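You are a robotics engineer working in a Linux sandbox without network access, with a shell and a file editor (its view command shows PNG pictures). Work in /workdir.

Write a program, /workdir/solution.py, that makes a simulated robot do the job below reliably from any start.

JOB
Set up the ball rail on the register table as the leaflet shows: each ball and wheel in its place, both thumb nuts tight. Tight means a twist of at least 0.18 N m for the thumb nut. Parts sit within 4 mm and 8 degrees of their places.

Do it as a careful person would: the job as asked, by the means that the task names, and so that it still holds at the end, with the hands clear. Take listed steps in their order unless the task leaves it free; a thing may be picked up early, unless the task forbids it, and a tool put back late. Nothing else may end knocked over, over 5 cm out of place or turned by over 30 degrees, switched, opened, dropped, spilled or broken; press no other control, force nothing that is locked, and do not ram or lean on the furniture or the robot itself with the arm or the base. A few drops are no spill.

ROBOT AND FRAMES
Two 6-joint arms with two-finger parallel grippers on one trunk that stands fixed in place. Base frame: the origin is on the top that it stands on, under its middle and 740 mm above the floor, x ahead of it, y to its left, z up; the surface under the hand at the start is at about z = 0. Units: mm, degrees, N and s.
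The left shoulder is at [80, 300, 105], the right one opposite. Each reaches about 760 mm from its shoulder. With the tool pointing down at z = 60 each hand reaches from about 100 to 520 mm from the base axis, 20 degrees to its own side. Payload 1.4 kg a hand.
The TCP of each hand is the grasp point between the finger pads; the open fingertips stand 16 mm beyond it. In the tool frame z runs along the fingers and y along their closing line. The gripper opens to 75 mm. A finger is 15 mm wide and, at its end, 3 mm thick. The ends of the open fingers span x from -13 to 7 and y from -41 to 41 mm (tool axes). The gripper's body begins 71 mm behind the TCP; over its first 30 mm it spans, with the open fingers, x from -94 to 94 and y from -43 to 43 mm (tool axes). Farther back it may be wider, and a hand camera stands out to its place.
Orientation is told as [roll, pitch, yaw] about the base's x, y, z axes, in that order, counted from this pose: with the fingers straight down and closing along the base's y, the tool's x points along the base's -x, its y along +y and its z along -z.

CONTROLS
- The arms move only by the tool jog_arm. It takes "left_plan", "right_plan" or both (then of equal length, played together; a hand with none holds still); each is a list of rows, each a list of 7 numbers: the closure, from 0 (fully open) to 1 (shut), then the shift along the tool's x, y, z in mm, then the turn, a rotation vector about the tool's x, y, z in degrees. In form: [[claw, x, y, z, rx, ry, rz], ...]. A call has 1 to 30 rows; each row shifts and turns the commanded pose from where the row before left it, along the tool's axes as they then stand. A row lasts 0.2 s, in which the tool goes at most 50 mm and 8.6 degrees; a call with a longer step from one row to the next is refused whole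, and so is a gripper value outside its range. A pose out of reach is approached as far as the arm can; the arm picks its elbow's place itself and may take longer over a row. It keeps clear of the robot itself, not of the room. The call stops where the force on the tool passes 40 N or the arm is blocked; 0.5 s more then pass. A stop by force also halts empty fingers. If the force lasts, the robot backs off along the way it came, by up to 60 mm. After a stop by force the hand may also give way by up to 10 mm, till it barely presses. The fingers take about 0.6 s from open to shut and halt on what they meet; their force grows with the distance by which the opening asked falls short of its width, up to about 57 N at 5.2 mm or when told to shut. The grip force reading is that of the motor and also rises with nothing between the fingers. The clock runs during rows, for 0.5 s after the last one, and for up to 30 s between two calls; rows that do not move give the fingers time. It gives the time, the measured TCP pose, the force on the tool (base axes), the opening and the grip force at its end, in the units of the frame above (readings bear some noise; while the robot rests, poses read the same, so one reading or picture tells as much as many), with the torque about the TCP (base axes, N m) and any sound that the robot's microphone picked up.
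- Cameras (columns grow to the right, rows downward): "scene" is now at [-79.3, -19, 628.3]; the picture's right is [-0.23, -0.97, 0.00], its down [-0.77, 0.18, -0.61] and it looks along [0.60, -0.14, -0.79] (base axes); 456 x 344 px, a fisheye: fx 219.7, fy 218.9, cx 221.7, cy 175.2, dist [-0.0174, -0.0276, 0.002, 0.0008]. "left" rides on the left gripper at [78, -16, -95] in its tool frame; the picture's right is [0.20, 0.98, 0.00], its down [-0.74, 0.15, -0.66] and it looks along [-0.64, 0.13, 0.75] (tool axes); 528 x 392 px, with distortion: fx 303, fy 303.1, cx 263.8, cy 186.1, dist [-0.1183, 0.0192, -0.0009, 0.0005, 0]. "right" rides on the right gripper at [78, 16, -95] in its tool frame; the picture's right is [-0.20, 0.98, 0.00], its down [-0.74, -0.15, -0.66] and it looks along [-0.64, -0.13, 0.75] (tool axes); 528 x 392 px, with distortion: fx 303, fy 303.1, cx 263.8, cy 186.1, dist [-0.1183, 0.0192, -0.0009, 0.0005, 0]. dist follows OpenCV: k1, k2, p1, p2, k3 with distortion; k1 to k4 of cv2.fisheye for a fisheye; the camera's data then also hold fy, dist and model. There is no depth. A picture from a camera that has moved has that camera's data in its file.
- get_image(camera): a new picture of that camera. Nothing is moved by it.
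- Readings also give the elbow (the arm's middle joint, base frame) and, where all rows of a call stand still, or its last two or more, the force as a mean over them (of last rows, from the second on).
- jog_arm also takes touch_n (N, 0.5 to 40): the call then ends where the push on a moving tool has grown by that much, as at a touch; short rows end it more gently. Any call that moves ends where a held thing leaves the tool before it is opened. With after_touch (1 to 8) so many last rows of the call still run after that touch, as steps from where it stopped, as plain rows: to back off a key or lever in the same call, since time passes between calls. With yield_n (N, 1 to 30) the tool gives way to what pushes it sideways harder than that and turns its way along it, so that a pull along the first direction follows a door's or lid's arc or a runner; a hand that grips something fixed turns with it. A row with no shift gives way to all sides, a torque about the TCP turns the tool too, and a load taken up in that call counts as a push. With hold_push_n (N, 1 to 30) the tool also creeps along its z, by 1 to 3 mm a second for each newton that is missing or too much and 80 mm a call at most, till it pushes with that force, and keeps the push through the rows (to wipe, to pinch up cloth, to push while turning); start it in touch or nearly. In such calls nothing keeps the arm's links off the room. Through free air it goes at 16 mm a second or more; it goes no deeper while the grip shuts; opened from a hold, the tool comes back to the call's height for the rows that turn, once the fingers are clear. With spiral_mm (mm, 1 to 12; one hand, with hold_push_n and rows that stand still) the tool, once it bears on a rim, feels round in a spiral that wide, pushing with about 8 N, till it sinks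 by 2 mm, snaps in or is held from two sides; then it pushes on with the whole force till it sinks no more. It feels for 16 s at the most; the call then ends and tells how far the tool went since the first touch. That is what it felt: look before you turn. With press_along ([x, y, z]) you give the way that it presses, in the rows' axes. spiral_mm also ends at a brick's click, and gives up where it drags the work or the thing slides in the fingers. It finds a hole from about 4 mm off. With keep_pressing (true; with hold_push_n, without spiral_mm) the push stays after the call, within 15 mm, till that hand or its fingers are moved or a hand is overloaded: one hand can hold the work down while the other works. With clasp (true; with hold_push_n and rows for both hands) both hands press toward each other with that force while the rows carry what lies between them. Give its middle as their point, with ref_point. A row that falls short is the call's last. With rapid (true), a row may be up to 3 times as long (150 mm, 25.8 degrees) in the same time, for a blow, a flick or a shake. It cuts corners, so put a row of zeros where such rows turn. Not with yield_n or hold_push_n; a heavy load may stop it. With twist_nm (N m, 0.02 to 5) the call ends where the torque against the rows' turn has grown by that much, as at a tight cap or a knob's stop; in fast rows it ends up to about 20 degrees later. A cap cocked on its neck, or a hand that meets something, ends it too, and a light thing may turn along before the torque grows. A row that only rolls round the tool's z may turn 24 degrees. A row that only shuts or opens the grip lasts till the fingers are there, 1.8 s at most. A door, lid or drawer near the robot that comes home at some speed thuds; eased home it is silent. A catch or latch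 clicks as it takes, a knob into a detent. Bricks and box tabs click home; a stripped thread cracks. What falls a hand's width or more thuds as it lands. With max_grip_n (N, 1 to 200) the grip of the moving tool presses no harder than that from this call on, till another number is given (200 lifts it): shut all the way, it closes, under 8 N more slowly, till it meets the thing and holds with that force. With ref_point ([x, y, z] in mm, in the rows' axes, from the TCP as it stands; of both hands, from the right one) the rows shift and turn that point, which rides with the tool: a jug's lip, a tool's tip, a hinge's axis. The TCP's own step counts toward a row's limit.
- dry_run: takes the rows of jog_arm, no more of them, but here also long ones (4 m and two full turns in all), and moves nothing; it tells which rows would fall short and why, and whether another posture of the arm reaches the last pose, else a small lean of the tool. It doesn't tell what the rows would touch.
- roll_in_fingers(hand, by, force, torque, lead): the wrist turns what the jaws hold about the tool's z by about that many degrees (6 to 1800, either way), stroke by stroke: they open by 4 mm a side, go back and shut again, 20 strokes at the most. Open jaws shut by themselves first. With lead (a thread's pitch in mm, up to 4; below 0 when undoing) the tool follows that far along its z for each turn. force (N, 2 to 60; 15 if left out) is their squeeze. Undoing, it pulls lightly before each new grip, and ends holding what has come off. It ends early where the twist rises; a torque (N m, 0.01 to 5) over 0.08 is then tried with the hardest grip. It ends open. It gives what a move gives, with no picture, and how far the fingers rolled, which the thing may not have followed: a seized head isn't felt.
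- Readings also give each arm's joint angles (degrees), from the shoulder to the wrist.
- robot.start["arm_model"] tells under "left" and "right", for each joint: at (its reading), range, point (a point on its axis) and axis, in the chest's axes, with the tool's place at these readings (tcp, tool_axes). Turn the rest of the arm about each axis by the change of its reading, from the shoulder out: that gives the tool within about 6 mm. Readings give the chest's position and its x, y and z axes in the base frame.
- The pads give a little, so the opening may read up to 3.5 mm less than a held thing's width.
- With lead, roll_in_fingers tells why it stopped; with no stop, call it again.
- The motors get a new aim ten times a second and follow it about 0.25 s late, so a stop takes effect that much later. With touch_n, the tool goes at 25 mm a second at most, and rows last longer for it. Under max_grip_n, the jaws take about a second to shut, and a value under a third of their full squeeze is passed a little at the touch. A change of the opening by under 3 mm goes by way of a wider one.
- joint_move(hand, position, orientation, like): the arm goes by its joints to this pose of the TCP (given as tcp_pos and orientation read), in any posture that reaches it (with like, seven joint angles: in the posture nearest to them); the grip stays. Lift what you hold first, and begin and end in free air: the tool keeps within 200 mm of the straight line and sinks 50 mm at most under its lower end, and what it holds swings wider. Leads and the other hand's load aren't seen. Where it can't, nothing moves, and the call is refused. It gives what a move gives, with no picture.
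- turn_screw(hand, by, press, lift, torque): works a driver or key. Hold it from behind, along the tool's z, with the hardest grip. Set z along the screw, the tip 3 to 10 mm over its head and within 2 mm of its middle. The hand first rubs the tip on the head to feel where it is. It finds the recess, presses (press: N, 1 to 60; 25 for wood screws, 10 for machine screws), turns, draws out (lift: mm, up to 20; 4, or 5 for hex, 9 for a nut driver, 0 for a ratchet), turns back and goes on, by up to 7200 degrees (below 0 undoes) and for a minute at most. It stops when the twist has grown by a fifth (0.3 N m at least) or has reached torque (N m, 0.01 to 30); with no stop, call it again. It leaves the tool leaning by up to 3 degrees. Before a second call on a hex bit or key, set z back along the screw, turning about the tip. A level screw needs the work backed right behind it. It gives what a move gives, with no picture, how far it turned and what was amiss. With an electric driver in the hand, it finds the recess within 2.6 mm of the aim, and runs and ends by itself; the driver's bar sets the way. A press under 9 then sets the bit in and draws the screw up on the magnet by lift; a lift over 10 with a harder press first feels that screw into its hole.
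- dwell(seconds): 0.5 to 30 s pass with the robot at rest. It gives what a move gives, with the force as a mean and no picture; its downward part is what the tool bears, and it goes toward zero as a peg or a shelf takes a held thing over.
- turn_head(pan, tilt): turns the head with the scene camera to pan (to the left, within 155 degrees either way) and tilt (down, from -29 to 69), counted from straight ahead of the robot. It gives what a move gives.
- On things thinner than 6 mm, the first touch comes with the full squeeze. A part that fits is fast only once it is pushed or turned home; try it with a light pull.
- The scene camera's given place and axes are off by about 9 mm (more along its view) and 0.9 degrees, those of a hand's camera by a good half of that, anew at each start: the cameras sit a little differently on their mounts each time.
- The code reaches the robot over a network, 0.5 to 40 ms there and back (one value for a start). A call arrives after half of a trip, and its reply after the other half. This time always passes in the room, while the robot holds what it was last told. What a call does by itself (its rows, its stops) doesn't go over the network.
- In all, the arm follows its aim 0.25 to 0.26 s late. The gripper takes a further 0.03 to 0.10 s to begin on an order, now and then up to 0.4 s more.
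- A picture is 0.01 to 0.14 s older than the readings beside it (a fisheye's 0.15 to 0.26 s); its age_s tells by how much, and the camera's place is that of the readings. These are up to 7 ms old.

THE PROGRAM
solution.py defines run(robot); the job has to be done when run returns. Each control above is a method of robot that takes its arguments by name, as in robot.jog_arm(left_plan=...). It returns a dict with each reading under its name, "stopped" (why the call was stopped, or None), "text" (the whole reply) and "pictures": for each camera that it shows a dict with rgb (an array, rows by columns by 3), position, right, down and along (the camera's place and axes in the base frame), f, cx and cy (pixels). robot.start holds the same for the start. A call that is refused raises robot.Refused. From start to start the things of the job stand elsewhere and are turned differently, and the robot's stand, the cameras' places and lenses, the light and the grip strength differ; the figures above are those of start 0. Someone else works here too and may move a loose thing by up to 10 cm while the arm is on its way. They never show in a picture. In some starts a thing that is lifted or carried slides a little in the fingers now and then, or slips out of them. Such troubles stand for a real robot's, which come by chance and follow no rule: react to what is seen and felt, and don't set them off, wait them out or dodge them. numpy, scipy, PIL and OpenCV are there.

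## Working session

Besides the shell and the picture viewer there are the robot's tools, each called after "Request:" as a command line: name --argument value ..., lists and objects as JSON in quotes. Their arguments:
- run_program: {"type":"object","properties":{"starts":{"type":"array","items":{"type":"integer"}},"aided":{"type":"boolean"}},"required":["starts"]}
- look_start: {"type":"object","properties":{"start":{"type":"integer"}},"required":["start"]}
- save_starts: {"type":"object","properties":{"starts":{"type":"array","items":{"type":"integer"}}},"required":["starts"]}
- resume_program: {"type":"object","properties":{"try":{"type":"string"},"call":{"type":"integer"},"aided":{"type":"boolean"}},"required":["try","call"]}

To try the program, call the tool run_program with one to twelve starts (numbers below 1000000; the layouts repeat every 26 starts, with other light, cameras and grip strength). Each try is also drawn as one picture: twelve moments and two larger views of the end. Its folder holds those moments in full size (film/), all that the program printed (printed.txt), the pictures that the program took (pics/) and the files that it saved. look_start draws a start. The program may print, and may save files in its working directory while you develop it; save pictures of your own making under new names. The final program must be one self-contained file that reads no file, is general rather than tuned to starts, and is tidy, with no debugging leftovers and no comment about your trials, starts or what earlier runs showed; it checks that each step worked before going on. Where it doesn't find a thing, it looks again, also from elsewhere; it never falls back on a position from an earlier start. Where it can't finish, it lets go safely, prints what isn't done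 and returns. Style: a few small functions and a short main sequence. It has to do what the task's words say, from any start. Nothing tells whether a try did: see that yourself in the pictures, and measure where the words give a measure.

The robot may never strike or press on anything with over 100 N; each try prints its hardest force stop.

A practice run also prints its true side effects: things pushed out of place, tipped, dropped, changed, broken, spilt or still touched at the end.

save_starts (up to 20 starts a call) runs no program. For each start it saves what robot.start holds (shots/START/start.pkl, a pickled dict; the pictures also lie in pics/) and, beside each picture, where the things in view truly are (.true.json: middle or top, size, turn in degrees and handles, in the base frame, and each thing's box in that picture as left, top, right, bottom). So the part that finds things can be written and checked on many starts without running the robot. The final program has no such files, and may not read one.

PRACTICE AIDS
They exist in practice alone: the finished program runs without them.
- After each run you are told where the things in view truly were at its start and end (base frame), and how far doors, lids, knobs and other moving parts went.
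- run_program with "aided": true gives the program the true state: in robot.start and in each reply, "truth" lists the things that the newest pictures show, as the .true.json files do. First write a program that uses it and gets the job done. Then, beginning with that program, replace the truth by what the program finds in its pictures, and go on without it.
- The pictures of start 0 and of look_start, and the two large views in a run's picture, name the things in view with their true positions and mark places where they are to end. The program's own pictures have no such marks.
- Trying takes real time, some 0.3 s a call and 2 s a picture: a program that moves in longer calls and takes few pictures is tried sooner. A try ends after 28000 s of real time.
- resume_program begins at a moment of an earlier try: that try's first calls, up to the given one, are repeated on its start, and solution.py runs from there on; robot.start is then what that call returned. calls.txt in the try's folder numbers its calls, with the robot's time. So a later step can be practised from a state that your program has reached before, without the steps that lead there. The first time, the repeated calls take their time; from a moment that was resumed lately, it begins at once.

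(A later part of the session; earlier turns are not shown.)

```bash
cd /workdir; ls; wc -l src/*.py hooks.py; cat build.sh; cat runs/022_start0/printed.txt | tail -80
```

```text
__pycache__
ba0.pkl
ba0.py
build.sh
cam.py
col0.py
crop.py
devlib.py
dl.py
dv.py
ed.py
fing0.py
fing1.py
hooks.py
kin1.py
kin2.py
lib.py
mont.py
nut1.py
nut2.py
parts0.py
pics
rail0.py
rail1.py
runs
shots
solution.py
src
src_bak1
start0
t_cal.py
t_spots.py
tab1.py
tab2.py
tab3.py
tab_items.pkl
tab_items2.pkl
tab_items3.pkl
v
vision.py
x0.py
x1.py
x2.py
x3.py
  291 src/a_vision.py
  209 src/b_things.py
   92 src/c_kin.py
  264 src/d_arm.py
  385 src/e_steps.py
   52 src/f_main.py
   95 hooks.py
 1388 total
#!/bin/bash
# build.sh [experiment.py]: solution.py = src (+ hooks + experiment)
cd /workdir
if [ -z "$1" ]; then cat src/*.py > solution.py; else cat src/*.py hooks.py $1 > solution.py; fi
python3 -m py_compile solution.py
   [300] cinch (True, 0.05, array([ 0.27, -0.06,  0.49]))
   [304] fit sight n=2160 share 0.58 step [ 0.52  0.24 -0.03 -0.01 -0.14  0.19]
   [304] fit in_place_black n=154 share 0.74 step [ 0.66 -0.08  0.11  0.73  0.3   0.  ]
   [304] in_place ('thumb nut', True)
#### checkpoint 8 call 304 t=508.4 real=293
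   [307] fit examine_black n=154 share 0.07 step [ 7.34  0.36  0.    0.   -0.    0.  ]
   [307] fit examine_black n=154 share 0.05 step [ 8.56 -2.75  0.02  0.    0.01  0.  ]
   [307] fit examine_black n=154 share 0.04 step [ 0.98 -0.18 -0.    0.    0.    0.  ]
   [311] fit examine_black n=154 share 0.08 step [ 6.28 -0.14  0.   -0.    0.   -0.  ]
   [311] fit examine_black n=154 share 0.05 step [-3.31 -4.85  0.02  0.   -0.    0.  ]
   [311] fit examine_black n=154 share 0.04 step [-1.11 -2.88  0.01  0.   -0.   -0.  ]
   [312] ! right hand out of reach, approached as far as the arm can: row 7 (row 7: the arm would meet the robot's body; short by 9.0 mm and 4.0 degrees)
   [313] fit examine_black n=154 share 0.11 step [ 2.29  5.69 -0.02 -0.01  0.   -0.  ]
   [313] fit examine_black n=154 share 0.15 step [-1.18 -1.78  0.01  0.01  0.01  0.  ]
   [313] fit examine_black n=154 share 0.16 step [ 0.92  2.21 -0.01  0.    0.02  0.  ]
   [314] ! right hand out of reach, approached as far as the arm can: row 8 (row 8: the arm would meet the robot's body; short by 6.0 mm and 2.0 degrees)
   [315] fit examine_black n=154 share 0.24 step [ 4.17 -0.96 -0.   -0.    0.01 -0.  ]
   [315] fit examine_black n=154 share 0.13 step [ 6.3   7.13 -0.04 -0.01  0.01 -0.  ]
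   [315] fit examine_black n=154 share 0.22 step [ 1.16 -1.29  0.    0.01 -0.    0.  ]
   [320] fit examine_black n=154 share 0.11 step [-9.06  8.84 -0.02 -0.01 -0.01 -0.  ]
   [320] fit examine_black n=154 share 0.01 step [ 1.   -1.05  0.    0.    0.   -0.  ]
   [324] fit examine_black n=154 share 0.06 step [ 8.98 -0.92  0.01  0.    0.01  0.  ]
   [329] fit examine_black n=154 share 0.24 step [ 1.26  2.19 -0.02  0.01  0.03 -0.  ]
   [329] fit examine_black n=154 share 0.17 step [ 3.75  4.42  0.   -0.03  0.    0.  ]
   [329] fit examine_black n=154 share 0.03 step [ 0.5   9.26 -0.03 -0.01  0.   -0.  ]
   [333] fit examine_black n=154 share 0.04 step [-7.96 -5.76  0.02  0.   -0.01 -0.  ]
   [333] fit examine_black n=154 share 0.03 step [12.48  6.96 -0.05 -0.    0.02 -0.  ]
   [336] fit sight n=2160 share 0.57 step [-0.36 -0.42 -0.33 -0.08  0.01 -0.19]
   [339] fit sight n=2160 share 0.65 step [-0.13 -1.04  0.31 -0.07  0.05  0.08]
   [339] fit examine_black n=154 share 0.69 step [-4.45  4.34  0.01 -0.02 -0.01  0.  ]
   [340] choose_grip ('right', 'thumb nut', array([345.66,  63.55,   0.01]), 'lean 0 roll -90')
   [342] fit sight n=2160 share 0.38 step [ 0.61 -1.12 -0.49 -0.32  0.08 -0.7 ]
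   [342] fit pick_black n=154 share 0.77 step [-1.7   2.35  0.   -0.16  0.2   0.  ]
   [351] fit look_black n=154 share 0.49 step [ 0.05  0.23  0.88 -0.07  0.12 -0.  ]
   [351] fit sight n=2160 share 0.59 step [-0.09  0.09 -0.52  0.03 -0.05 -0.01]
   [354] lower [ 0.32  0.42  1.2   0.12 -0.15  0.3 ]
   [358] fit sight n=2160 share 0.54 step [ 0.05 -0.32 -0.37  0.07 -0.   -0.19]
   [358] fit in_place_black n=154 share 0.81 step [-0.2   0.07  1.51  0.34  0.17 -0.  ]
   [358] in_place ('thumb nut', True)
#### checkpoint 9 call 358 t=575.9 real=389
   [360] fit sight n=2160 share 0.46 step [-0.75 -1.14 -1.23 -0.08  0.13  0.11]
   [413] ! stopped in row 22 (right hand): the torque grew by the amount asked; the commanded pose is now the measured one
   [419] cinch (True, np.float64(0.06), array([-0.26,  0.21,  0.46]))
   [423] fit sight n=2160 share 0.52 step [-0.74  0.82 -0.42  0.07  0.1   0.27]
   [423] fit in_place_black n=154 share 0.79 step [0.07 0.09 1.59 0.24 0.23 0.  ]
   [423] in_place ('thumb nut', True)
#### checkpoint 10 call 423 t=764.6 real=696
   [426] fit sight n=2160 share 0.55 step [-0.52 -0.31 -0.2  -0.03 -0.01 -0.12]
   [426] fit examine_black n=74 share 0.45 step [ 7.5  -2.35 -0.07 -0.35  0.    1.34]
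   [426] fit examine_black n=74 share 0.04 step [ 5.55 -4.89  0.09  0.05 -0.   -0.08]
   [426] fit examine_black n=74 share 0.40 step [-6.82 -2.35  0.16 -0.11  0.   -1.03]
   [430] fit sight n=2160 share 0.44 step [-0.22  2.43  1.82  0.21 -0.39  0.12]
   [430] fit examine_black n=74 share 0.92 step [ 1.3  -2.48 -0.31  0.25  0.    0.06]
   [431] choose_grip ('right', 'rubber wheel', array([ 340.48, -238.7 ,   21.69]), 'lean 0 roll 78')
   [433] fit sight n=2160 share 0.50 step [-0.23 -0.62 -0.49  0.06  0.19  0.34]
   [433] fit pick_black n=74 share 0.84 step [-0.71 -0.42  0.38  2.09 -0.    1.35]
   [442] fit look_black n=74 share 0.96 step [-0.11 -0.03  0.83  0.01  0.    0.02]
   [442] fit sight n=2160 share 0.63 step [-1.2   1.17 -0.65  0.13 -0.06  0.05]
   [446] fit look_black n=74 share 0.38 step [ 1.17  0.06  2.31 -0.02 -0.   -0.02]
   [446] fit sight n=2160 share 0.58 step [0.07 0.23 1.1  0.07 0.02 0.12]
   [449] lower [-0.85  0.3   4.98 -0.49 -0.83 -0.  ]
   [454] fit sight n=2160 share 0.62 step [ 0.93 -0.91  0.26 -0.02 -0.1  -0.45]
   [454] fit in_place_black n=74 share 0.67 step [-0.14  1.42  0.31  0.49 -0.    1.34]
   [454] in_place ('rubber wheel', True)
#### checkpoint 11 call 454 t=802.8 real=770
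   [456] fit sight n=2160 share 0.57 step [ 0.23 -1.2   0.24 -0.03 -0.22 -0.11]
   [456] fit examine_orange n=74 share 0.81 step [-0.66  1.52  0.18  0.38 -0.    0.05]
   [457] choose_grip ('right', 'brush wheel', array([ 340.48, -158.66,   22.18]), 'lean 0 roll 63')
   [459] fit sight n=2160 share 0.49 step [-0.15  0.11 -0.1   0.04  0.13  0.05]
   [459] fit pick_orange n=74 share 0.80 step [-0.04 -1.06  0.04  1.33 -0.    1.3 ]
   [466] fit look_orange n=74 share 0.82 step [-1.89  0.02  0.54  0.01  0.    0.01]
   [466] fit sight n=2160 share 0.65 step [-0.72  0.25  0.06  0.01 -0.02  0.1 ]
   [470] fit look_orange n=74 share 0.76 step [-0.54  0.05  0.71 -0.05 -0.    0.01]
   [470] fit sight n=2160 share 0.55 step [ 0.16  0.41 -0.1  -0.02 -0.06  0.1 ]
   [474] lower [-0.42  1.02  2.31  0.07  0.35 -0.18]
   [479] fit sight n=2160 share 0.59 step [ 0.06 -0.23 -0.17  0.05 -0.07 -0.18]
   [479] fit in_place_orange n=74 share 0.71 step [-0.75 -0.09  0.73  0.25  0.   -0.3 ]
   [479] in_place ('brush wheel', True)
#### checkpoint 12 call 479 t=830.8 real=824
#### checkpoint 13 call 482 t=835.0 real=829
```

```bash
cd /workdir; cat src/a_vision.py src/b_things.py
```

```text
"""Sets up the ball rail on the register table. Lengths are in mm, angles in degrees, forces in N."""
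from collections import namedtuple
from dataclasses import dataclass

import cv2
import numpy as np
from scipy.linalg import block_diag
from scipy.spatial.transform import Rotation

X, Y, Z = np.eye(3)


# ---------------------------------------------------------------- frames

def unit(v):
    return v / (np.linalg.norm(v, axis=-1, keepdims=True) + 1e-12)


def turn(rotvec):
    return Rotation.from_rotvec(rotvec, degrees=True).as_matrix()


def rotvec(R):
    return Rotation.from_matrix(R).as_rotvec(degrees=True)


def frame(p=(0, 0, 0), R=np.eye(3)):
    T = np.eye(4)
    T[:3, :3], T[:3, 3] = R, p
    return T


def inv(T):
    return frame(-T[:3, :3].T @ T[:3, 3], T[:3, :3].T)


def apply(T, points):
    return np.asarray(points, float) @ T[:3, :3].T + T[:3, 3]


def nudge(d):
    """The frame of a small step: a shift in mm, then a rotation vector in degrees."""
    return frame(d[:3], turn(d[3:]))


def step_of(T):
    return np.r_[T[:3, 3], rotvec(T[:3, :3])]


# ---------------------------------------------------------------- pictures

# Colours as log(red / green), log(blue / green) and log(green) less those of the bench, with their spreads.
TONES = {"bench": ((0, 0, -0.1), (0.06, 0.07, 0.5)), "cream": ((0.16, 0.1, 0.45), (0.07, 0.08, 0.25)),
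         "olive": ((0.18, -0.09, -0.1), (0.06, 0.07, 0.3)), "wood": ((0.39, -0.18, -0.3), (0.1, 0.12, 0.4)),
         "blue": ((-0.11, 0.46, -0.6), (0.13, 0.15, 0.5)), "yellow": ((0.24, -1.2, 0.4), (0.13, 0.45, 0.5)),
         "orange": ((0.62, -0.6, -0.15), (0.14, 0.22, 0.4)), "red": ((1.1, 0.07, -0.9), (0.35, 0.15, 0.5)),
         "green": ((-0.55, -0.27, 0), (0.22, 0.13, 0.5)), "steel": ((0.12, 0.17, 0.05), (0.08, 0.07, 0.35)),
         "black": ((0.13, 0.21, -0.9), (0.09, 0.1, 0.35))}


class Picture:
    """A camera picture with its lens and the camera's pose."""

    def __init__(self, data):
        self.rgb = cv2.GaussianBlur(data["rgb"].astype(np.float32), (0, 0), 0.6)
        self.f = np.array([data["f"], data["fy"]])
        self.c = np.array([data["cx"], data["cy"]])
        self.dist, self.fisheye = np.array(data["dist"], float), data["model"] == "fisheye"
        axes = np.array([data["right"], data["down"], data["along"]]).T
        self.pose = frame(data["position"], Rotation.from_matrix(axes).as_matrix())
        self.hidden = np.zeros(self.rgb.shape[:2], np.uint8)
        self.shades = None

    def pixels(self, q):
        """Pixels of points given in the camera's frame."""
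        d = self.dist
        if self.fisheye:
            r = np.hypot(q[..., 0], q[..., 1]) + 1e-9
            t = np.arctan2(r, q[..., 2])
            xy = q[..., :2] * (t * np.polyval([*d[::-1], 1], t * t) / r)[..., None]
        else:
            a, b = np.moveaxis(q[..., :2] / np.maximum(q[..., 2:], 1e-3), -1, 0)
            r2 = np.minimum(a * a + b * b, 2.5)
            k = 1 + d[0] * r2 + d[1] * r2 ** 2 + d[4] * r2 ** 3
            xy = np.stack([a * k + 2 * d[2] * a * b + d[3] * (r2 + 2 * a * a),
                           b * k + d[2] * (r2 + 2 * b * b) + 2 * d[3] * a * b], -1)
        return np.clip(xy * self.f + self.c, -9999, 9999)

    def project(self, points):
        return self.pixels(apply(inv(self.pose), points))

    def sample(self, uv):
        uv = uv.astype(np.float32)
        return cv2.remap(self.rgb, uv[..., 0], uv[..., 1], cv2.INTER_LINEAR, borderMode=cv2.BORDER_REPLICATE)

    def shows(self, uv, rim=4):
        h, w = self.hidden.shape
        u, v = np.moveaxis(np.round(uv).astype(int), -1, 0)
        inside = (u >= rim) & (u < w - rim) & (v >= rim) & (v < h - rim)
        return inside & (self.hidden[np.clip(v, 0, h - 1), np.clip(u, 0, w - 1)] == 0)

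    def shade(self, name):
        """How surely each pixel has that colour (0 to 1); colours are told relative to the bench's."""
        if self.shades is None:
            tone = np.log(self.rgb + 6) @ np.array([[1, 0, 0], [-1, -1, 1], [0, 1, 0]], np.float32)
            red, blue, light = np.moveaxis(tone, -1, 0)
            bench = (red < -0.02) & (blue < -0.04) & (light > 3.6) & (red + blue < -0.25) & (abs(red - blue) < 0.33)
            tone -= np.median(tone[bench], 0) if bench.sum() > 500 else np.float32([-0.12, -0.22, 4.7])
            odds = {key: 1 / (1 + np.sum(((tone - np.float32(mean)) / np.float32(spread)) ** 2, -1)) ** 3
                    for key, (mean, spread) in TONES.items()}
            total = sum(odds.values()) + 1e-4
            self.shades = {key: value / total for key, value in odds.items()}
        return self.shades[name]

    def hide(self, points, rim=3):
        """Leave out of all fits what the convex hull of these points covers."""
        points = np.asarray(points, float)
        q = apply(inv(self.pose), points[:, None, None] + np.linspace(0, 1, 9)[:, None] * (points - points[:, None])[:, :, None])
        q = q.reshape(-1, 3)
        q = q[q[:, 2] > 10]
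        if len(q) > 2:
            hull = cv2.convexHull(np.round(self.pixels(q)).astype(np.int32))
            cv2.fillConvexPoly(self.hidden, hull, 1)
            cv2.polylines(self.hidden, [hull], True, 1, 2 * rim)


# ---------------------------------------------------------------- outlines
# An outline is an array with one row for each sample of an edge: its point, its direction, the way
# to its inner side, the normals of the two faces that meet in it, the colour that grows toward the
# inner side, and (radius of its rounding, length it stands for, weight).

def edge(points, tangent, inward, colour, faces=None, radius=0.0, weight=1.0):
    points = np.asarray(points, float)
    spacing = np.linalg.norm(points[1] - points[0])
    one, two = faces if faces is not None else (0 * Z, 0 * Z)
    parts = points, tangent, inward, one, two, colour, (radius, spacing, weight)
    return np.stack([np.broadcast_to(np.asarray(a, float), points.shape) for a in parts], 1)


def line(a, b, inward, colour, spacing=2.5, **kw):
    a, b = np.array(a, float), np.array(b, float)
    n = max(2, int(np.linalg.norm(b - a) / spacing))
    return edge(a + (b - a) * ((np.arange(n) + 0.5) / n)[:, None], unit(b - a), inward, colour, **kw)


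def circle(centre, r, axis=Z, n=24):
    """Points of a circle, its directions there and the ways out from its centre."""
    u = unit(np.cross(axis, X if abs(axis[0]) < 0.7 else Y))
    angle = np.arange(n)[:, None] * 2 * np.pi / n
    out = np.cos(angle) * u + np.sin(angle) * np.cross(axis, u)
    return np.asarray(centre, float) + r * out, np.cross(axis, out), out


def disc(centre, r, colour, axis=Z, n=24, **kw):
    points, tangent, out = circle(centre, r, axis, n)
    return edge(points, tangent, -out, colour, **kw)


def polygon(corners, colour, **kw):
    """A flat patch; its corners run anticlockwise as seen from above."""
    corners = np.array(corners, float)
    return np.concatenate([line(a, b, np.cross(Z, unit(b - a)), colour, **kw)
                           for a, b in zip(corners, np.roll(corners, -1, 0))])


def block(low, high, colour, **kw):
    """The contour of a box: those of its edges show that part a seen face from an unseen one."""
    box, parts = np.array([low, high], float), []
    for k in range(3):
        i, j = (k + 1) % 3, (k + 2) % 3
        for a, b in ((0, 0), (0, 1), (1, 0), (1, 1)):
            ends = box.copy()
            ends[:, i], ends[:, j] = box[a, i], box[b, j]
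            one, two = np.eye(3)[i] * (2 * a - 1), np.eye(3)[j] * (2 * b - 1)
            parts.append(line(*ends, -one - two, colour, faces=(one, two), **kw))
    return np.concatenate(parts)


def drum(a, b, r, colour, n=32, **kw):
    """The contour of a cylinder from a to b."""
    a, b = np.array(a, float), np.array(b, float)
    axis, parts = unit(b - a), []
    for centre, cap in ((a, -axis), (b, axis)):
        points, tangent, out = circle(centre, r, axis, n)
        parts.append(edge(points, tangent, -out - cap, colour, faces=(out, cap), **kw))
    return np.concatenate(parts + [rod(a, b, r, colour, **kw)])


def rod(a, b, r, colour, **kw):
    """The two straight sides of a cylinder; an edge with no inner side has it on its left."""
    return np.concatenate([line(p, q, 0 * Z, colour, 2.0, radius=r, **kw) for p, q in ((a, b), (b, a))])


def placed(T, outline):
    out = outline.copy()
    out[:, :5] = outline[:, :5] @ T[:3, :3].T
    out[:, 0] += T[:3, 3]
    return out


EDGE_NOISE = 0.7
Fit = namedtuple("Fit", "pose share information")


def seen_edges(pic, outline, T):
    """The samples that show with the thing at T: points, pixels, inward normals, colours, weights."""
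    to_cam = inv(pic.pose) @ T
    p, tangent, inward, one, two, colour, extra = np.moveaxis(outline, 1, 0)
    sight = unit(inv(to_cam)[:3, 3] - p)
    side = unit(np.cross(tangent, sight))
    side *= np.where(np.sum(side * inward, 1) < 0, -1, 1)[:, None]
    p = p - extra[:, :1] * side
    q = apply(to_cam, p)
    uv = pic.pixels(q)
    along = pic.pixels(apply(to_cam, p + 0.1 * tangent)) - uv
    normal = unit(along[:, ::-1] * [1, -1])
    normal *= np.sign(np.sum(normal * (pic.pixels(apply(to_cam, p + 0.1 * side)) - uv), 1))[:, None]
    weight = extra[:, 2] * np.minimum(1, np.linalg.norm(along, axis=1) * extra[:, 1] * 10 / 2.5)
    keep = (np.sum(one * sight, 1) * np.sum(two * sight, 1) <= 0) & (q[:, 2] > 30) & pic.shows(uv)
    return p[keep], uv[keep], normal[keep], colour[keep], weight[keep]


def find_edges(pic, uv, normal, colour, reach):
    """How far along each normal the picture's edge lies (pixels), and how clear it is (0 to 1)."""
    s = np.arange(-reach - 1.0, reach + 1.1, 0.5)
    spots = uv[:, None] + s[:, None] * normal[:, None]
    aside = (normal[:, ::-1] * [1, -1])[:, None]
    profile = np.einsum("nsc,nc->ns", sum(pic.sample(spots + k * aside) for k in (-1, 0, 1)) / 3, colour)
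    slope = profile[:, 2:] - profile[:, :-2]
    s, mid = s[2:-2], slope[:, 1:-1]
    peak = (mid >= slope[:, :-2]) & (mid > slope[:, 2:]) & (mid > 0) & pic.shows(spots[:, 2:-2], 1)
    k = np.argmax(peak * np.sqrt(np.abs(mid)) * np.exp(-0.5 * (s / reach) ** 2), 1)
    rows = np.arange(len(uv))
    before, top, after = (slope[rows, k + i] for i in range(3))
    offset = s[k] + 0.25 * np.clip((after - before) / (2 * top - before - after + 1e-6), -1, 1)
    return offset, peak[rows, k] * top ** 2 / (top ** 2 + 3.0 ** 2)


def refine(pic, outline, T, expected, hold):
    """Fit the outline's pose to the picture's edges, starting at T; hold ties it to the expected pose."""
    for reach in (7, 4, 2.5, 2):
        p, uv, normal, colour, weight = seen_edges(pic, outline, T)
        if len(p) < 8:
            return Fit(expected, 0.0, 0 * hold)
        offset, clear = find_edges(pic, uv, normal, colour, reach)
        goal = np.sum(uv * normal, 1) + offset

        def misfit(pose):
            return np.sum(pic.project(apply(pose, p)) * normal, 1) - goal

        miss = -offset
        J = np.stack([(misfit(T @ nudge(d)) - miss) / 0.01 for d in 0.01 * np.eye(6)], 1)
        for scale in (reach / 2, reach / 3, reach / 4, reach / 5):
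            w = weight * clear / (1 + (miss / scale) ** 2) ** 2 / EDGE_NOISE ** 2
            T = T @ nudge(-np.linalg.solve(J.T * w @ J + hold, J.T @ (w * miss) + hold @ step_of(inv(expected) @ T)))
            miss = misfit(T)
    return Fit(T, np.sum(weight * clear / (1 + (miss / 0.8) ** 4)) / np.sum(weight), J.T * w @ J)


def search(pic, outline, T, pixels, degrees):
    """Poses near T, as from a turned camera, at which the outline best lies on the picture's edges."""
    p, uv, normal, colour, weight = seen_edges(pic, outline, T)
    if len(p) < 8:
        return []
    pick = np.linspace(0, len(p) - 1, min(len(p), 250)).astype(int)
    uv, normal, colour, weight = uv[pick], normal[pick], colour[pick], weight[pick]
    soft = cv2.GaussianBlur(pic.rgb, (0, 0), 1.3)
    slopes = np.concatenate([cv2.Sobel(soft, -1, 1, 0), cv2.Sobel(soft, -1, 0, 1)], 2) / 8 * (pic.hidden == 0)[..., None]
    pad = int(pixels) + 60
    slopes = np.pad(slopes, ((pad, pad), (pad, pad), (0, 0)))
    n, found = int(pixels) // 2 * 2, []
    for roll in np.arange(-degrees, degrees + 0.1, 1.5):
        spin = turn([0, 0, roll])[:2, :2]
        score = 0
        for (u, v), (a, b), c, w in zip(np.round((uv - pic.c) @ spin.T + pic.c + pad).astype(int), normal @ spin.T, colour, weight):
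            patch = slopes[v - n:v + n + 1:2, u - n:u + n + 1:2] @ np.array([[*(a * c), *(b * c)], [*(b * c), *(-a * c)]], np.float32).T
            score = score + w * np.clip((patch[..., 0] - np.abs(patch[..., 1])) / 3, 0, 1)
        score = score.astype(np.float32)
        for v, u in np.argwhere(score == cv2.dilate(score, np.ones((7, 7)))):
            found.append((score[v, u], np.degrees((n - 2 * v) / pic.f[1]), np.degrees((2 * u - n) / pic.f[0]), roll))
    return [pic.pose @ frame(R=turn(angles)) @ inv(pic.pose) @ T for _, *angles in sorted(found, reverse=True)[:5]]


def fit(pic, outline, T, spread, pixels=0, degrees=0):
    """The best pose of an outline expected at T, sought that many pixels and degrees around it.

    spread: how far the pose may differ from T in its own axes (mm, degrees), or its covariance.
    """
    hold = np.linalg.inv(spread if np.ndim(spread) == 2 else np.diag(np.square(spread)))
    starts = [T] + (search(pic, outline, T, pixels, degrees) if pixels else [])
    return max((refine(pic, outline, start, T, hold) for start in starts), key=lambda found: found.share)


# ---------------------------------------------------------------- the things
# The table's frame lies on the bench midway between the studs, with y against the red arrow. The
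# rail and the keeper have their length along x and their underside at z = 0; a nut stands on z = 0.
# A ball and a wheel have their frame in their middle, the wheel its axle along y.

DARK, PALE = np.array([-1, -1, -1]) / 3, np.array([1.5, -1.2, 0])
RED, BLUE, YELLOW = np.array([1, -0.7, -0.3]), np.array([0, -1, 1]), np.array([0.5, 0.5, -1])
ORANGE, STEEL = np.array([1, -0.5, -0.5]), np.array([-1, -1, 2])

TABLE_TOP, STUD_TOP, STUD_SPAN = 12, 50, 115
POCKET_PITCH, FORK_SPAN = 28, 165
RAIL_SEAT, KEEPER_SEAT, NUT_SEAT, THREAD_TOP = 15, 32, 38, 44


def corners(low, high):
    return np.array([(x, y, z) for x in (low[0], high[0]) for y in (low[1], high[1]) for z in (low[2], high[2])], float)


def table_outline(bare):
    z = TABLE_TOP
    arrow = [(0, 100.2), (11.9, 131.5), (4.1, 131.5), (4.1, 169.9), (-4.1, 169.9), (-4.1, 131.5), (-11.9, 131.5)]
    parts = [polygon([(x - 40.95, y, z) for x, y in arrow], RED, spacing=1.5)]
    for s in (1, -1):
        parts += [disc((x, s * 198, z + 0.6), 3.9, DARK, n=14) for x in (-47.9, 27.8)]
        parts += [line((x, s * (0 if bare else 182), z), (x, s * 200, z), -np.sign(x) * X, DARK) for x in (-13.93, 13.93)]
        if bare:
            parts.append(rod((0, s * STUD_SPAN, z + 8), (0, s * STUD_SPAN, STUD_TOP - 4), 3, STEEL, weight=0.2))
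    rim, guide = np.array([(-57.1, -207.3, 0), (47, -207.3, 0), (47, 207.3, 0), (-57.1, 207.3, 0)]), unit(X + Z / 2)
    for a, b in zip(rim, np.roll(rim, -1, 0)):
        inward = np.cross(Z, unit(b - a))
        top = guide if inward[0] < -0.5 else Z
        parts.append(line(a + 9.3 * Z, b + 9.3 * Z, inward - Z, PALE, 4, radius=2.7, faces=(top, -inward), weight=0.5))
    parts.append(line((45.8, -195, 17.3), (45.8, 195, 17.3), -X - Z, PALE, 4, faces=(Z, guide), weight=0.3))
    return np.concatenate(parts)


def rail_outline(covered=False):
    body = block((-135, -16.9, 0), (135, 16.9, 11.8), BLUE)
    parts = [body[np.abs(body[:, 1, 0]) > 0.5]]
    for s in (1, -1):
        for t in (1, -1):
            for a, b in ((135.3, 160.2), (169.7, 178.4)):
                prong = block(*np.sort([(s * a, t * 8.6, 12), (s * b, t * 14.7, 26)], 0), BLUE, spacing=1.5, weight=0.7)
                parts.append(prong[prong[:, 0, 2] > 12])
        if not covered:
            parts += [disc((s * STUD_SPAN, 0, 17), 3.5, DARK, n=14), disc((s * STUD_SPAN, 0, 17), 10, -DARK, weight=0.3)]
    if not covered:
        parts += [disc((k * POCKET_PITCH, 0, 11.8), 11.9, 0.2 * DARK - BLUE, n=28) for k in range(-3, 4)]
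    return np.concatenate(parts)


def keeper_outline():
    return np.concatenate([block((-128, -15, 0), (128, 15, 6), YELLOW)]
                          + [disc((k * POCKET_PITCH, 0, 6), 7.85, -YELLOW) for k in range(-3, 4)]
                          + [disc((s * STUD_SPAN, 0, 6), 3.5, -YELLOW, n=14) for s in (1, -1)])


def nut_outline():
    knob = drum((0, 0, 13.4), (0, 0, 24.2), 13.6, DARK + np.array([0.5, -1, 0.5]))
    foot = drum((0, 0, 0), (0, 0, 3), 9.6, DARK)
    ring = [disc((0, 0, 26), 9.4, DARK, weight=0.5), disc((0, 0, 26), 8.2, -DARK, weight=0.5)]
    return np.concatenate([knob, foot[foot[:, 0, 2] < 0.1], *ring])


def wheel_outline(colour):
    wheel = drum((0, -6, 0), (0, 6, 0), 21.8, colour, n=48)
    return wheel[wheel[:, 0, 2] > -9]


def finger_outline(width):
    parts = []
    for s in (1, -1):
        tip, back, heel, knee, root, wing = (np.array([(5.3, 0, 16), (5.3, 2.8, 16), (-7.5, 0, 16), (5.3, 7.55, -11.05),
                                                       (5.3, 21.6, -45), (-38.7, 1.3, -20)]) + Y * width / 2) * [1, s, 1]
        parts += [line(back, knee, -s * Y, DARK, 1.5), line(knee, root, -s * Y, DARK, 1.5), line(tip, back, -Z, DARK, 0.6),
                  line(heel, wing, s * Y, DARK, 1.5), line(tip, heel, s * Y, DARK, 1.5)]
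    return np.concatenate(parts)


CAMERA = corners((70, -25, -110), (98, 25, -80))


def hand_parts(width):
    """The corners of the convex parts of the hand, in the tool's frame."""
    end = [(5.3, 0, 16), (5.3, 2.8, 16), (-7.5, 0, 16), (5.3, 7.6, -11), (-39, 1.3, -20), (5.3, 0, -11)]
    root = [(5.3, 7.6, -11), (5.3, 0, -11), (-39, 1.3, -20), (-60, 1.5, -45), (-60, 2, -70), (6, 29, -58), (6, 29, -75), (6, 3, -75)]
    fingers = [(np.array(part) + Y * width / 2) * [1, s, 1] for part in (end, root) for s in (1, -1)]
    return fingers + [corners((-12, -75, -90), (8, 75, -66))]


@dataclass(eq=False)
class Kind:
    name: str
    tone: str
    outline: np.ndarray
    patch: tuple  # half the length and width that it covers as seen from above,
    level: float  # at this height
    rest: float = 0  # the height of its frame where it lies in wait
    box: np.ndarray = None
    spread: tuple = ()  # how far its pose may differ from the expected one where it lies,
    play: tuple = ()  # and in the fingers
    hold: tuple = ()  # the height of the point by which it is held, and how far beyond the TCP that is held
    width: float = 0
    squeeze: float = 200


def ball(name, tone):
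    return Kind(name, tone, None, (11, 11), 16, 16, corners((-9, -9, -9), (9, 9, 9)), (8, 8, 0.5), (3, 0.5, 2), (0, 11), 22, 25)


def wheel(name, tone, edge):
    return Kind(name, tone, wheel_outline(edge), (20, 11), 31, 22, corners((-21, -10, -22), (21, 10, 22)),
                (8, 8, 1, 2, 0.1, 3), (3, 0.5, 3, 0.5, 0.1, 0.5), (0, 24), 12, 30)


TABLE = Kind("register table", "cream", table_outline(True), (210, 55), 12)
RAIL = Kind("ball rail", "blue", rail_outline(), (179, 17), 12, 0, corners((-179, -17, 0), (179, 17, 26)),
            (15, 10, 2, 1, 1, 3), (4, 1, 3, 0.7, 4, 0.7), (6, 12.5), 34)
KEEPER = Kind("keeper bar", "yellow", keeper_outline(), (128, 15), 12, 6, corners((-128, -15, 0), (128, 15, 6)),
              (10, 10, 6, 1, 1, 3), (4, 1, 3, 0.7, 4, 0.7), (3, 13.5), 30)
NUT = Kind("thumb nut", "black", nut_outline(), (14, 14), 18, 0, corners((-13, -13, 0), (13, 13, 26)),
           (8, 8, 0.5, 0.5, 0.5, 0.1), (2, 0.5, 1.5, 0.5, 1.5, 0.1), (19, 8), 27.5)
RUBBER_WHEEL, BRUSH_WHEEL = wheel("rubber wheel", "black", DARK), wheel("brush wheel", "orange", ORANGE)
STEEL_BALL, GLASS_BALL, PLASTIC_BALL = ball("steel ball", "steel"), ball("glass ball", "green"), ball("plastic ball", "red")
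BARS, WHEELS, BALLS = (RAIL, KEEPER), (RUBBER_WHEEL, BRUSH_WHEEL), (STEEL_BALL, GLASS_BALL, PLASTIC_BALL)


def fit_ball(pic, kind, T, spread):
    """Fit a ball to the round patch of its colour within 10 mm of T."""
    sight = unit(T[:3, 3] - pic.pose[:3, 3])
    across = unit(np.cross(sight, pic.pose[:3, 1]))
    a, b = np.meshgrid(*[np.arange(-28, 28.1, 0.5)] * 2)
    grid, r = a[..., None] * across + b[..., None] * np.cross(sight, across), np.hypot(a, b)
    uv = pic.project(T[:3, 3] + grid).astype(np.float32)
    shown = np.float32(pic.shows(uv, 1))
    colour = shown * cv2.remap(pic.shade(kind.tone), uv[..., 0], uv[..., 1], cv2.INTER_LINEAR)
    disc, ring = np.float32(np.clip((11 - r) / 3, 0, 1)), np.float32((r > 11) & (r < 15))
    inside = cv2.filter2D(colour, -1, disc) / disc.sum()
    around = cv2.filter2D(colour, -1, ring) / (cv2.filter2D(shown, -1, ring) + 50)
    score = np.where(r < 10, inside - 1.3 * around, -1)
    shift, way = (grid.reshape(-1, 3)[score.argmax()] @ T[:3, :3], sight @ T[:3, :3])
    weighed = way / np.square(spread[:3])
    return Fit(T @ frame(shift - way * (shift @ weighed) / (way @ weighed)), score.max(), None)


def measure(pic, kind, T, pixels=0, spread=None):
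    """Fit a thing expected at T to the picture; a bar is also tried one pocket to either side."""
    spread = spread or kind.spread
    if kind in BALLS:
        return fit_ball(pic, kind, T, spread)
    found = fit(pic, kind.outline, T, spread, pixels, 3 if kind in BARS else 0)
    others = [fit(pic, kind.outline, found.pose @ frame(k * POCKET_PITCH * X), spread) for k in (1, -1) if kind in BARS]
    return max([found] + others, key=lambda one: one.share - (0 if one is found else 0.02))


def coloured(pic, kind, T):
    """The share of the thing's middle that has its colour in the picture."""
    spots = apply(T, np.mean(kind.box, 0) + np.stack(np.meshgrid(*[np.linspace(-4, 4, 5)] * 3), -1).reshape(-1, 3))
    uv = pic.project(spots + (14 * Z if kind in WHEELS else 6 * Z if kind is NUT else 0))
    u, v = np.round(uv[pic.shows(uv)]).astype(int).T
    return pic.shade(kind.tone)[v, u].sum() / len(uv)


# ---------------------------------------------------------------- finding things by their colour

CELL = 2.0
BENCH = np.stack(np.meshgrid(np.arange(-60, 760, CELL), np.arange(-640, 640, CELL), [0.0], indexing="ij"), -1)[:, :, 0]


def from_above(pic, image, level):
    """An image laid out on the bench's grid at that height, and where the picture shows the grid."""
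    q = apply(inv(pic.pose), BENCH + level * Z)
    uv = pic.pixels(q).astype(np.float32)
    shown = pic.shows(uv, 1) & (q[..., 2] > 30)
    return cv2.remap(image, uv[..., 0], uv[..., 1], cv2.INTER_LINEAR), shown


def stencils(kind, yaw):
    """Weights that add up to 1: those of the thing's patch, and those of a rim around it."""
    long, wide = kind.patch
    n = int((long + 16) / CELL)
    grid = np.stack(np.meshgrid(*[np.arange(-n, n + 1) * CELL] * 2, [0], indexing="ij"), -1)[:, :, 0]
    along, across, _ = np.moveaxis(grid @ turn(yaw * Z), -1, 0)
    outside = np.maximum(abs(along) - long, abs(across) - wide)
    if long < 50:
        outside = np.hypot(np.maximum(abs(along) - long + wide, 0), across) - wide
    patch, rim = np.clip(-outside / 4, 0, 1), np.clip(np.minimum(outside / 6, (16 - outside) / 3), 0, 1)
    return np.float32(patch / patch.sum()), np.float32(rim / rim.sum())


def spots(pic, kind, yaws, table=None):
    """Where the picture shows a patch like the thing's on the bench or the table: (score, pose), the best first."""
    colour = pic.shade(kind.tone) + (pic.shade("olive") + pic.shade("steel") if kind is TABLE else 0)
    layers, shown = from_above(pic, np.dstack([colour, pic.shade("bench") + pic.shade("wood")]), kind.level)
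    colour, ground = np.moveaxis(layers, -1, 0)
    if kind in BARS:
        ground = 1 - colour
    elif table is not None:
        on_table = np.all(np.abs(apply(inv(table), BENCH)[..., :2] + [5, 0]) < TABLE.patch[::-1], -1)
        ground = np.where(on_table, 1 - colour, ground)
    colour, ground = np.float32(np.where(shown, colour, 0.35)), np.float32(np.where(shown, ground, 0.75))
    scores = np.array([cv2.filter2D(colour, -1, patch) + cv2.filter2D(ground, -1, rim) - 1
                       for patch, rim in (stencils(kind, yaw) for yaw in yaws)])
    best = scores.max(0)
    peaks = np.argwhere((best == cv2.dilate(best, np.ones((13, 13)))) & (best > 0.2))
    found = [(best[i, j], frame(BENCH[i, j] + kind.rest * Z, turn(yaws[scores[:, i, j].argmax()] * Z))) for i, j in peaks]
    return sorted(found, key=lambda spot: -spot[0])
```

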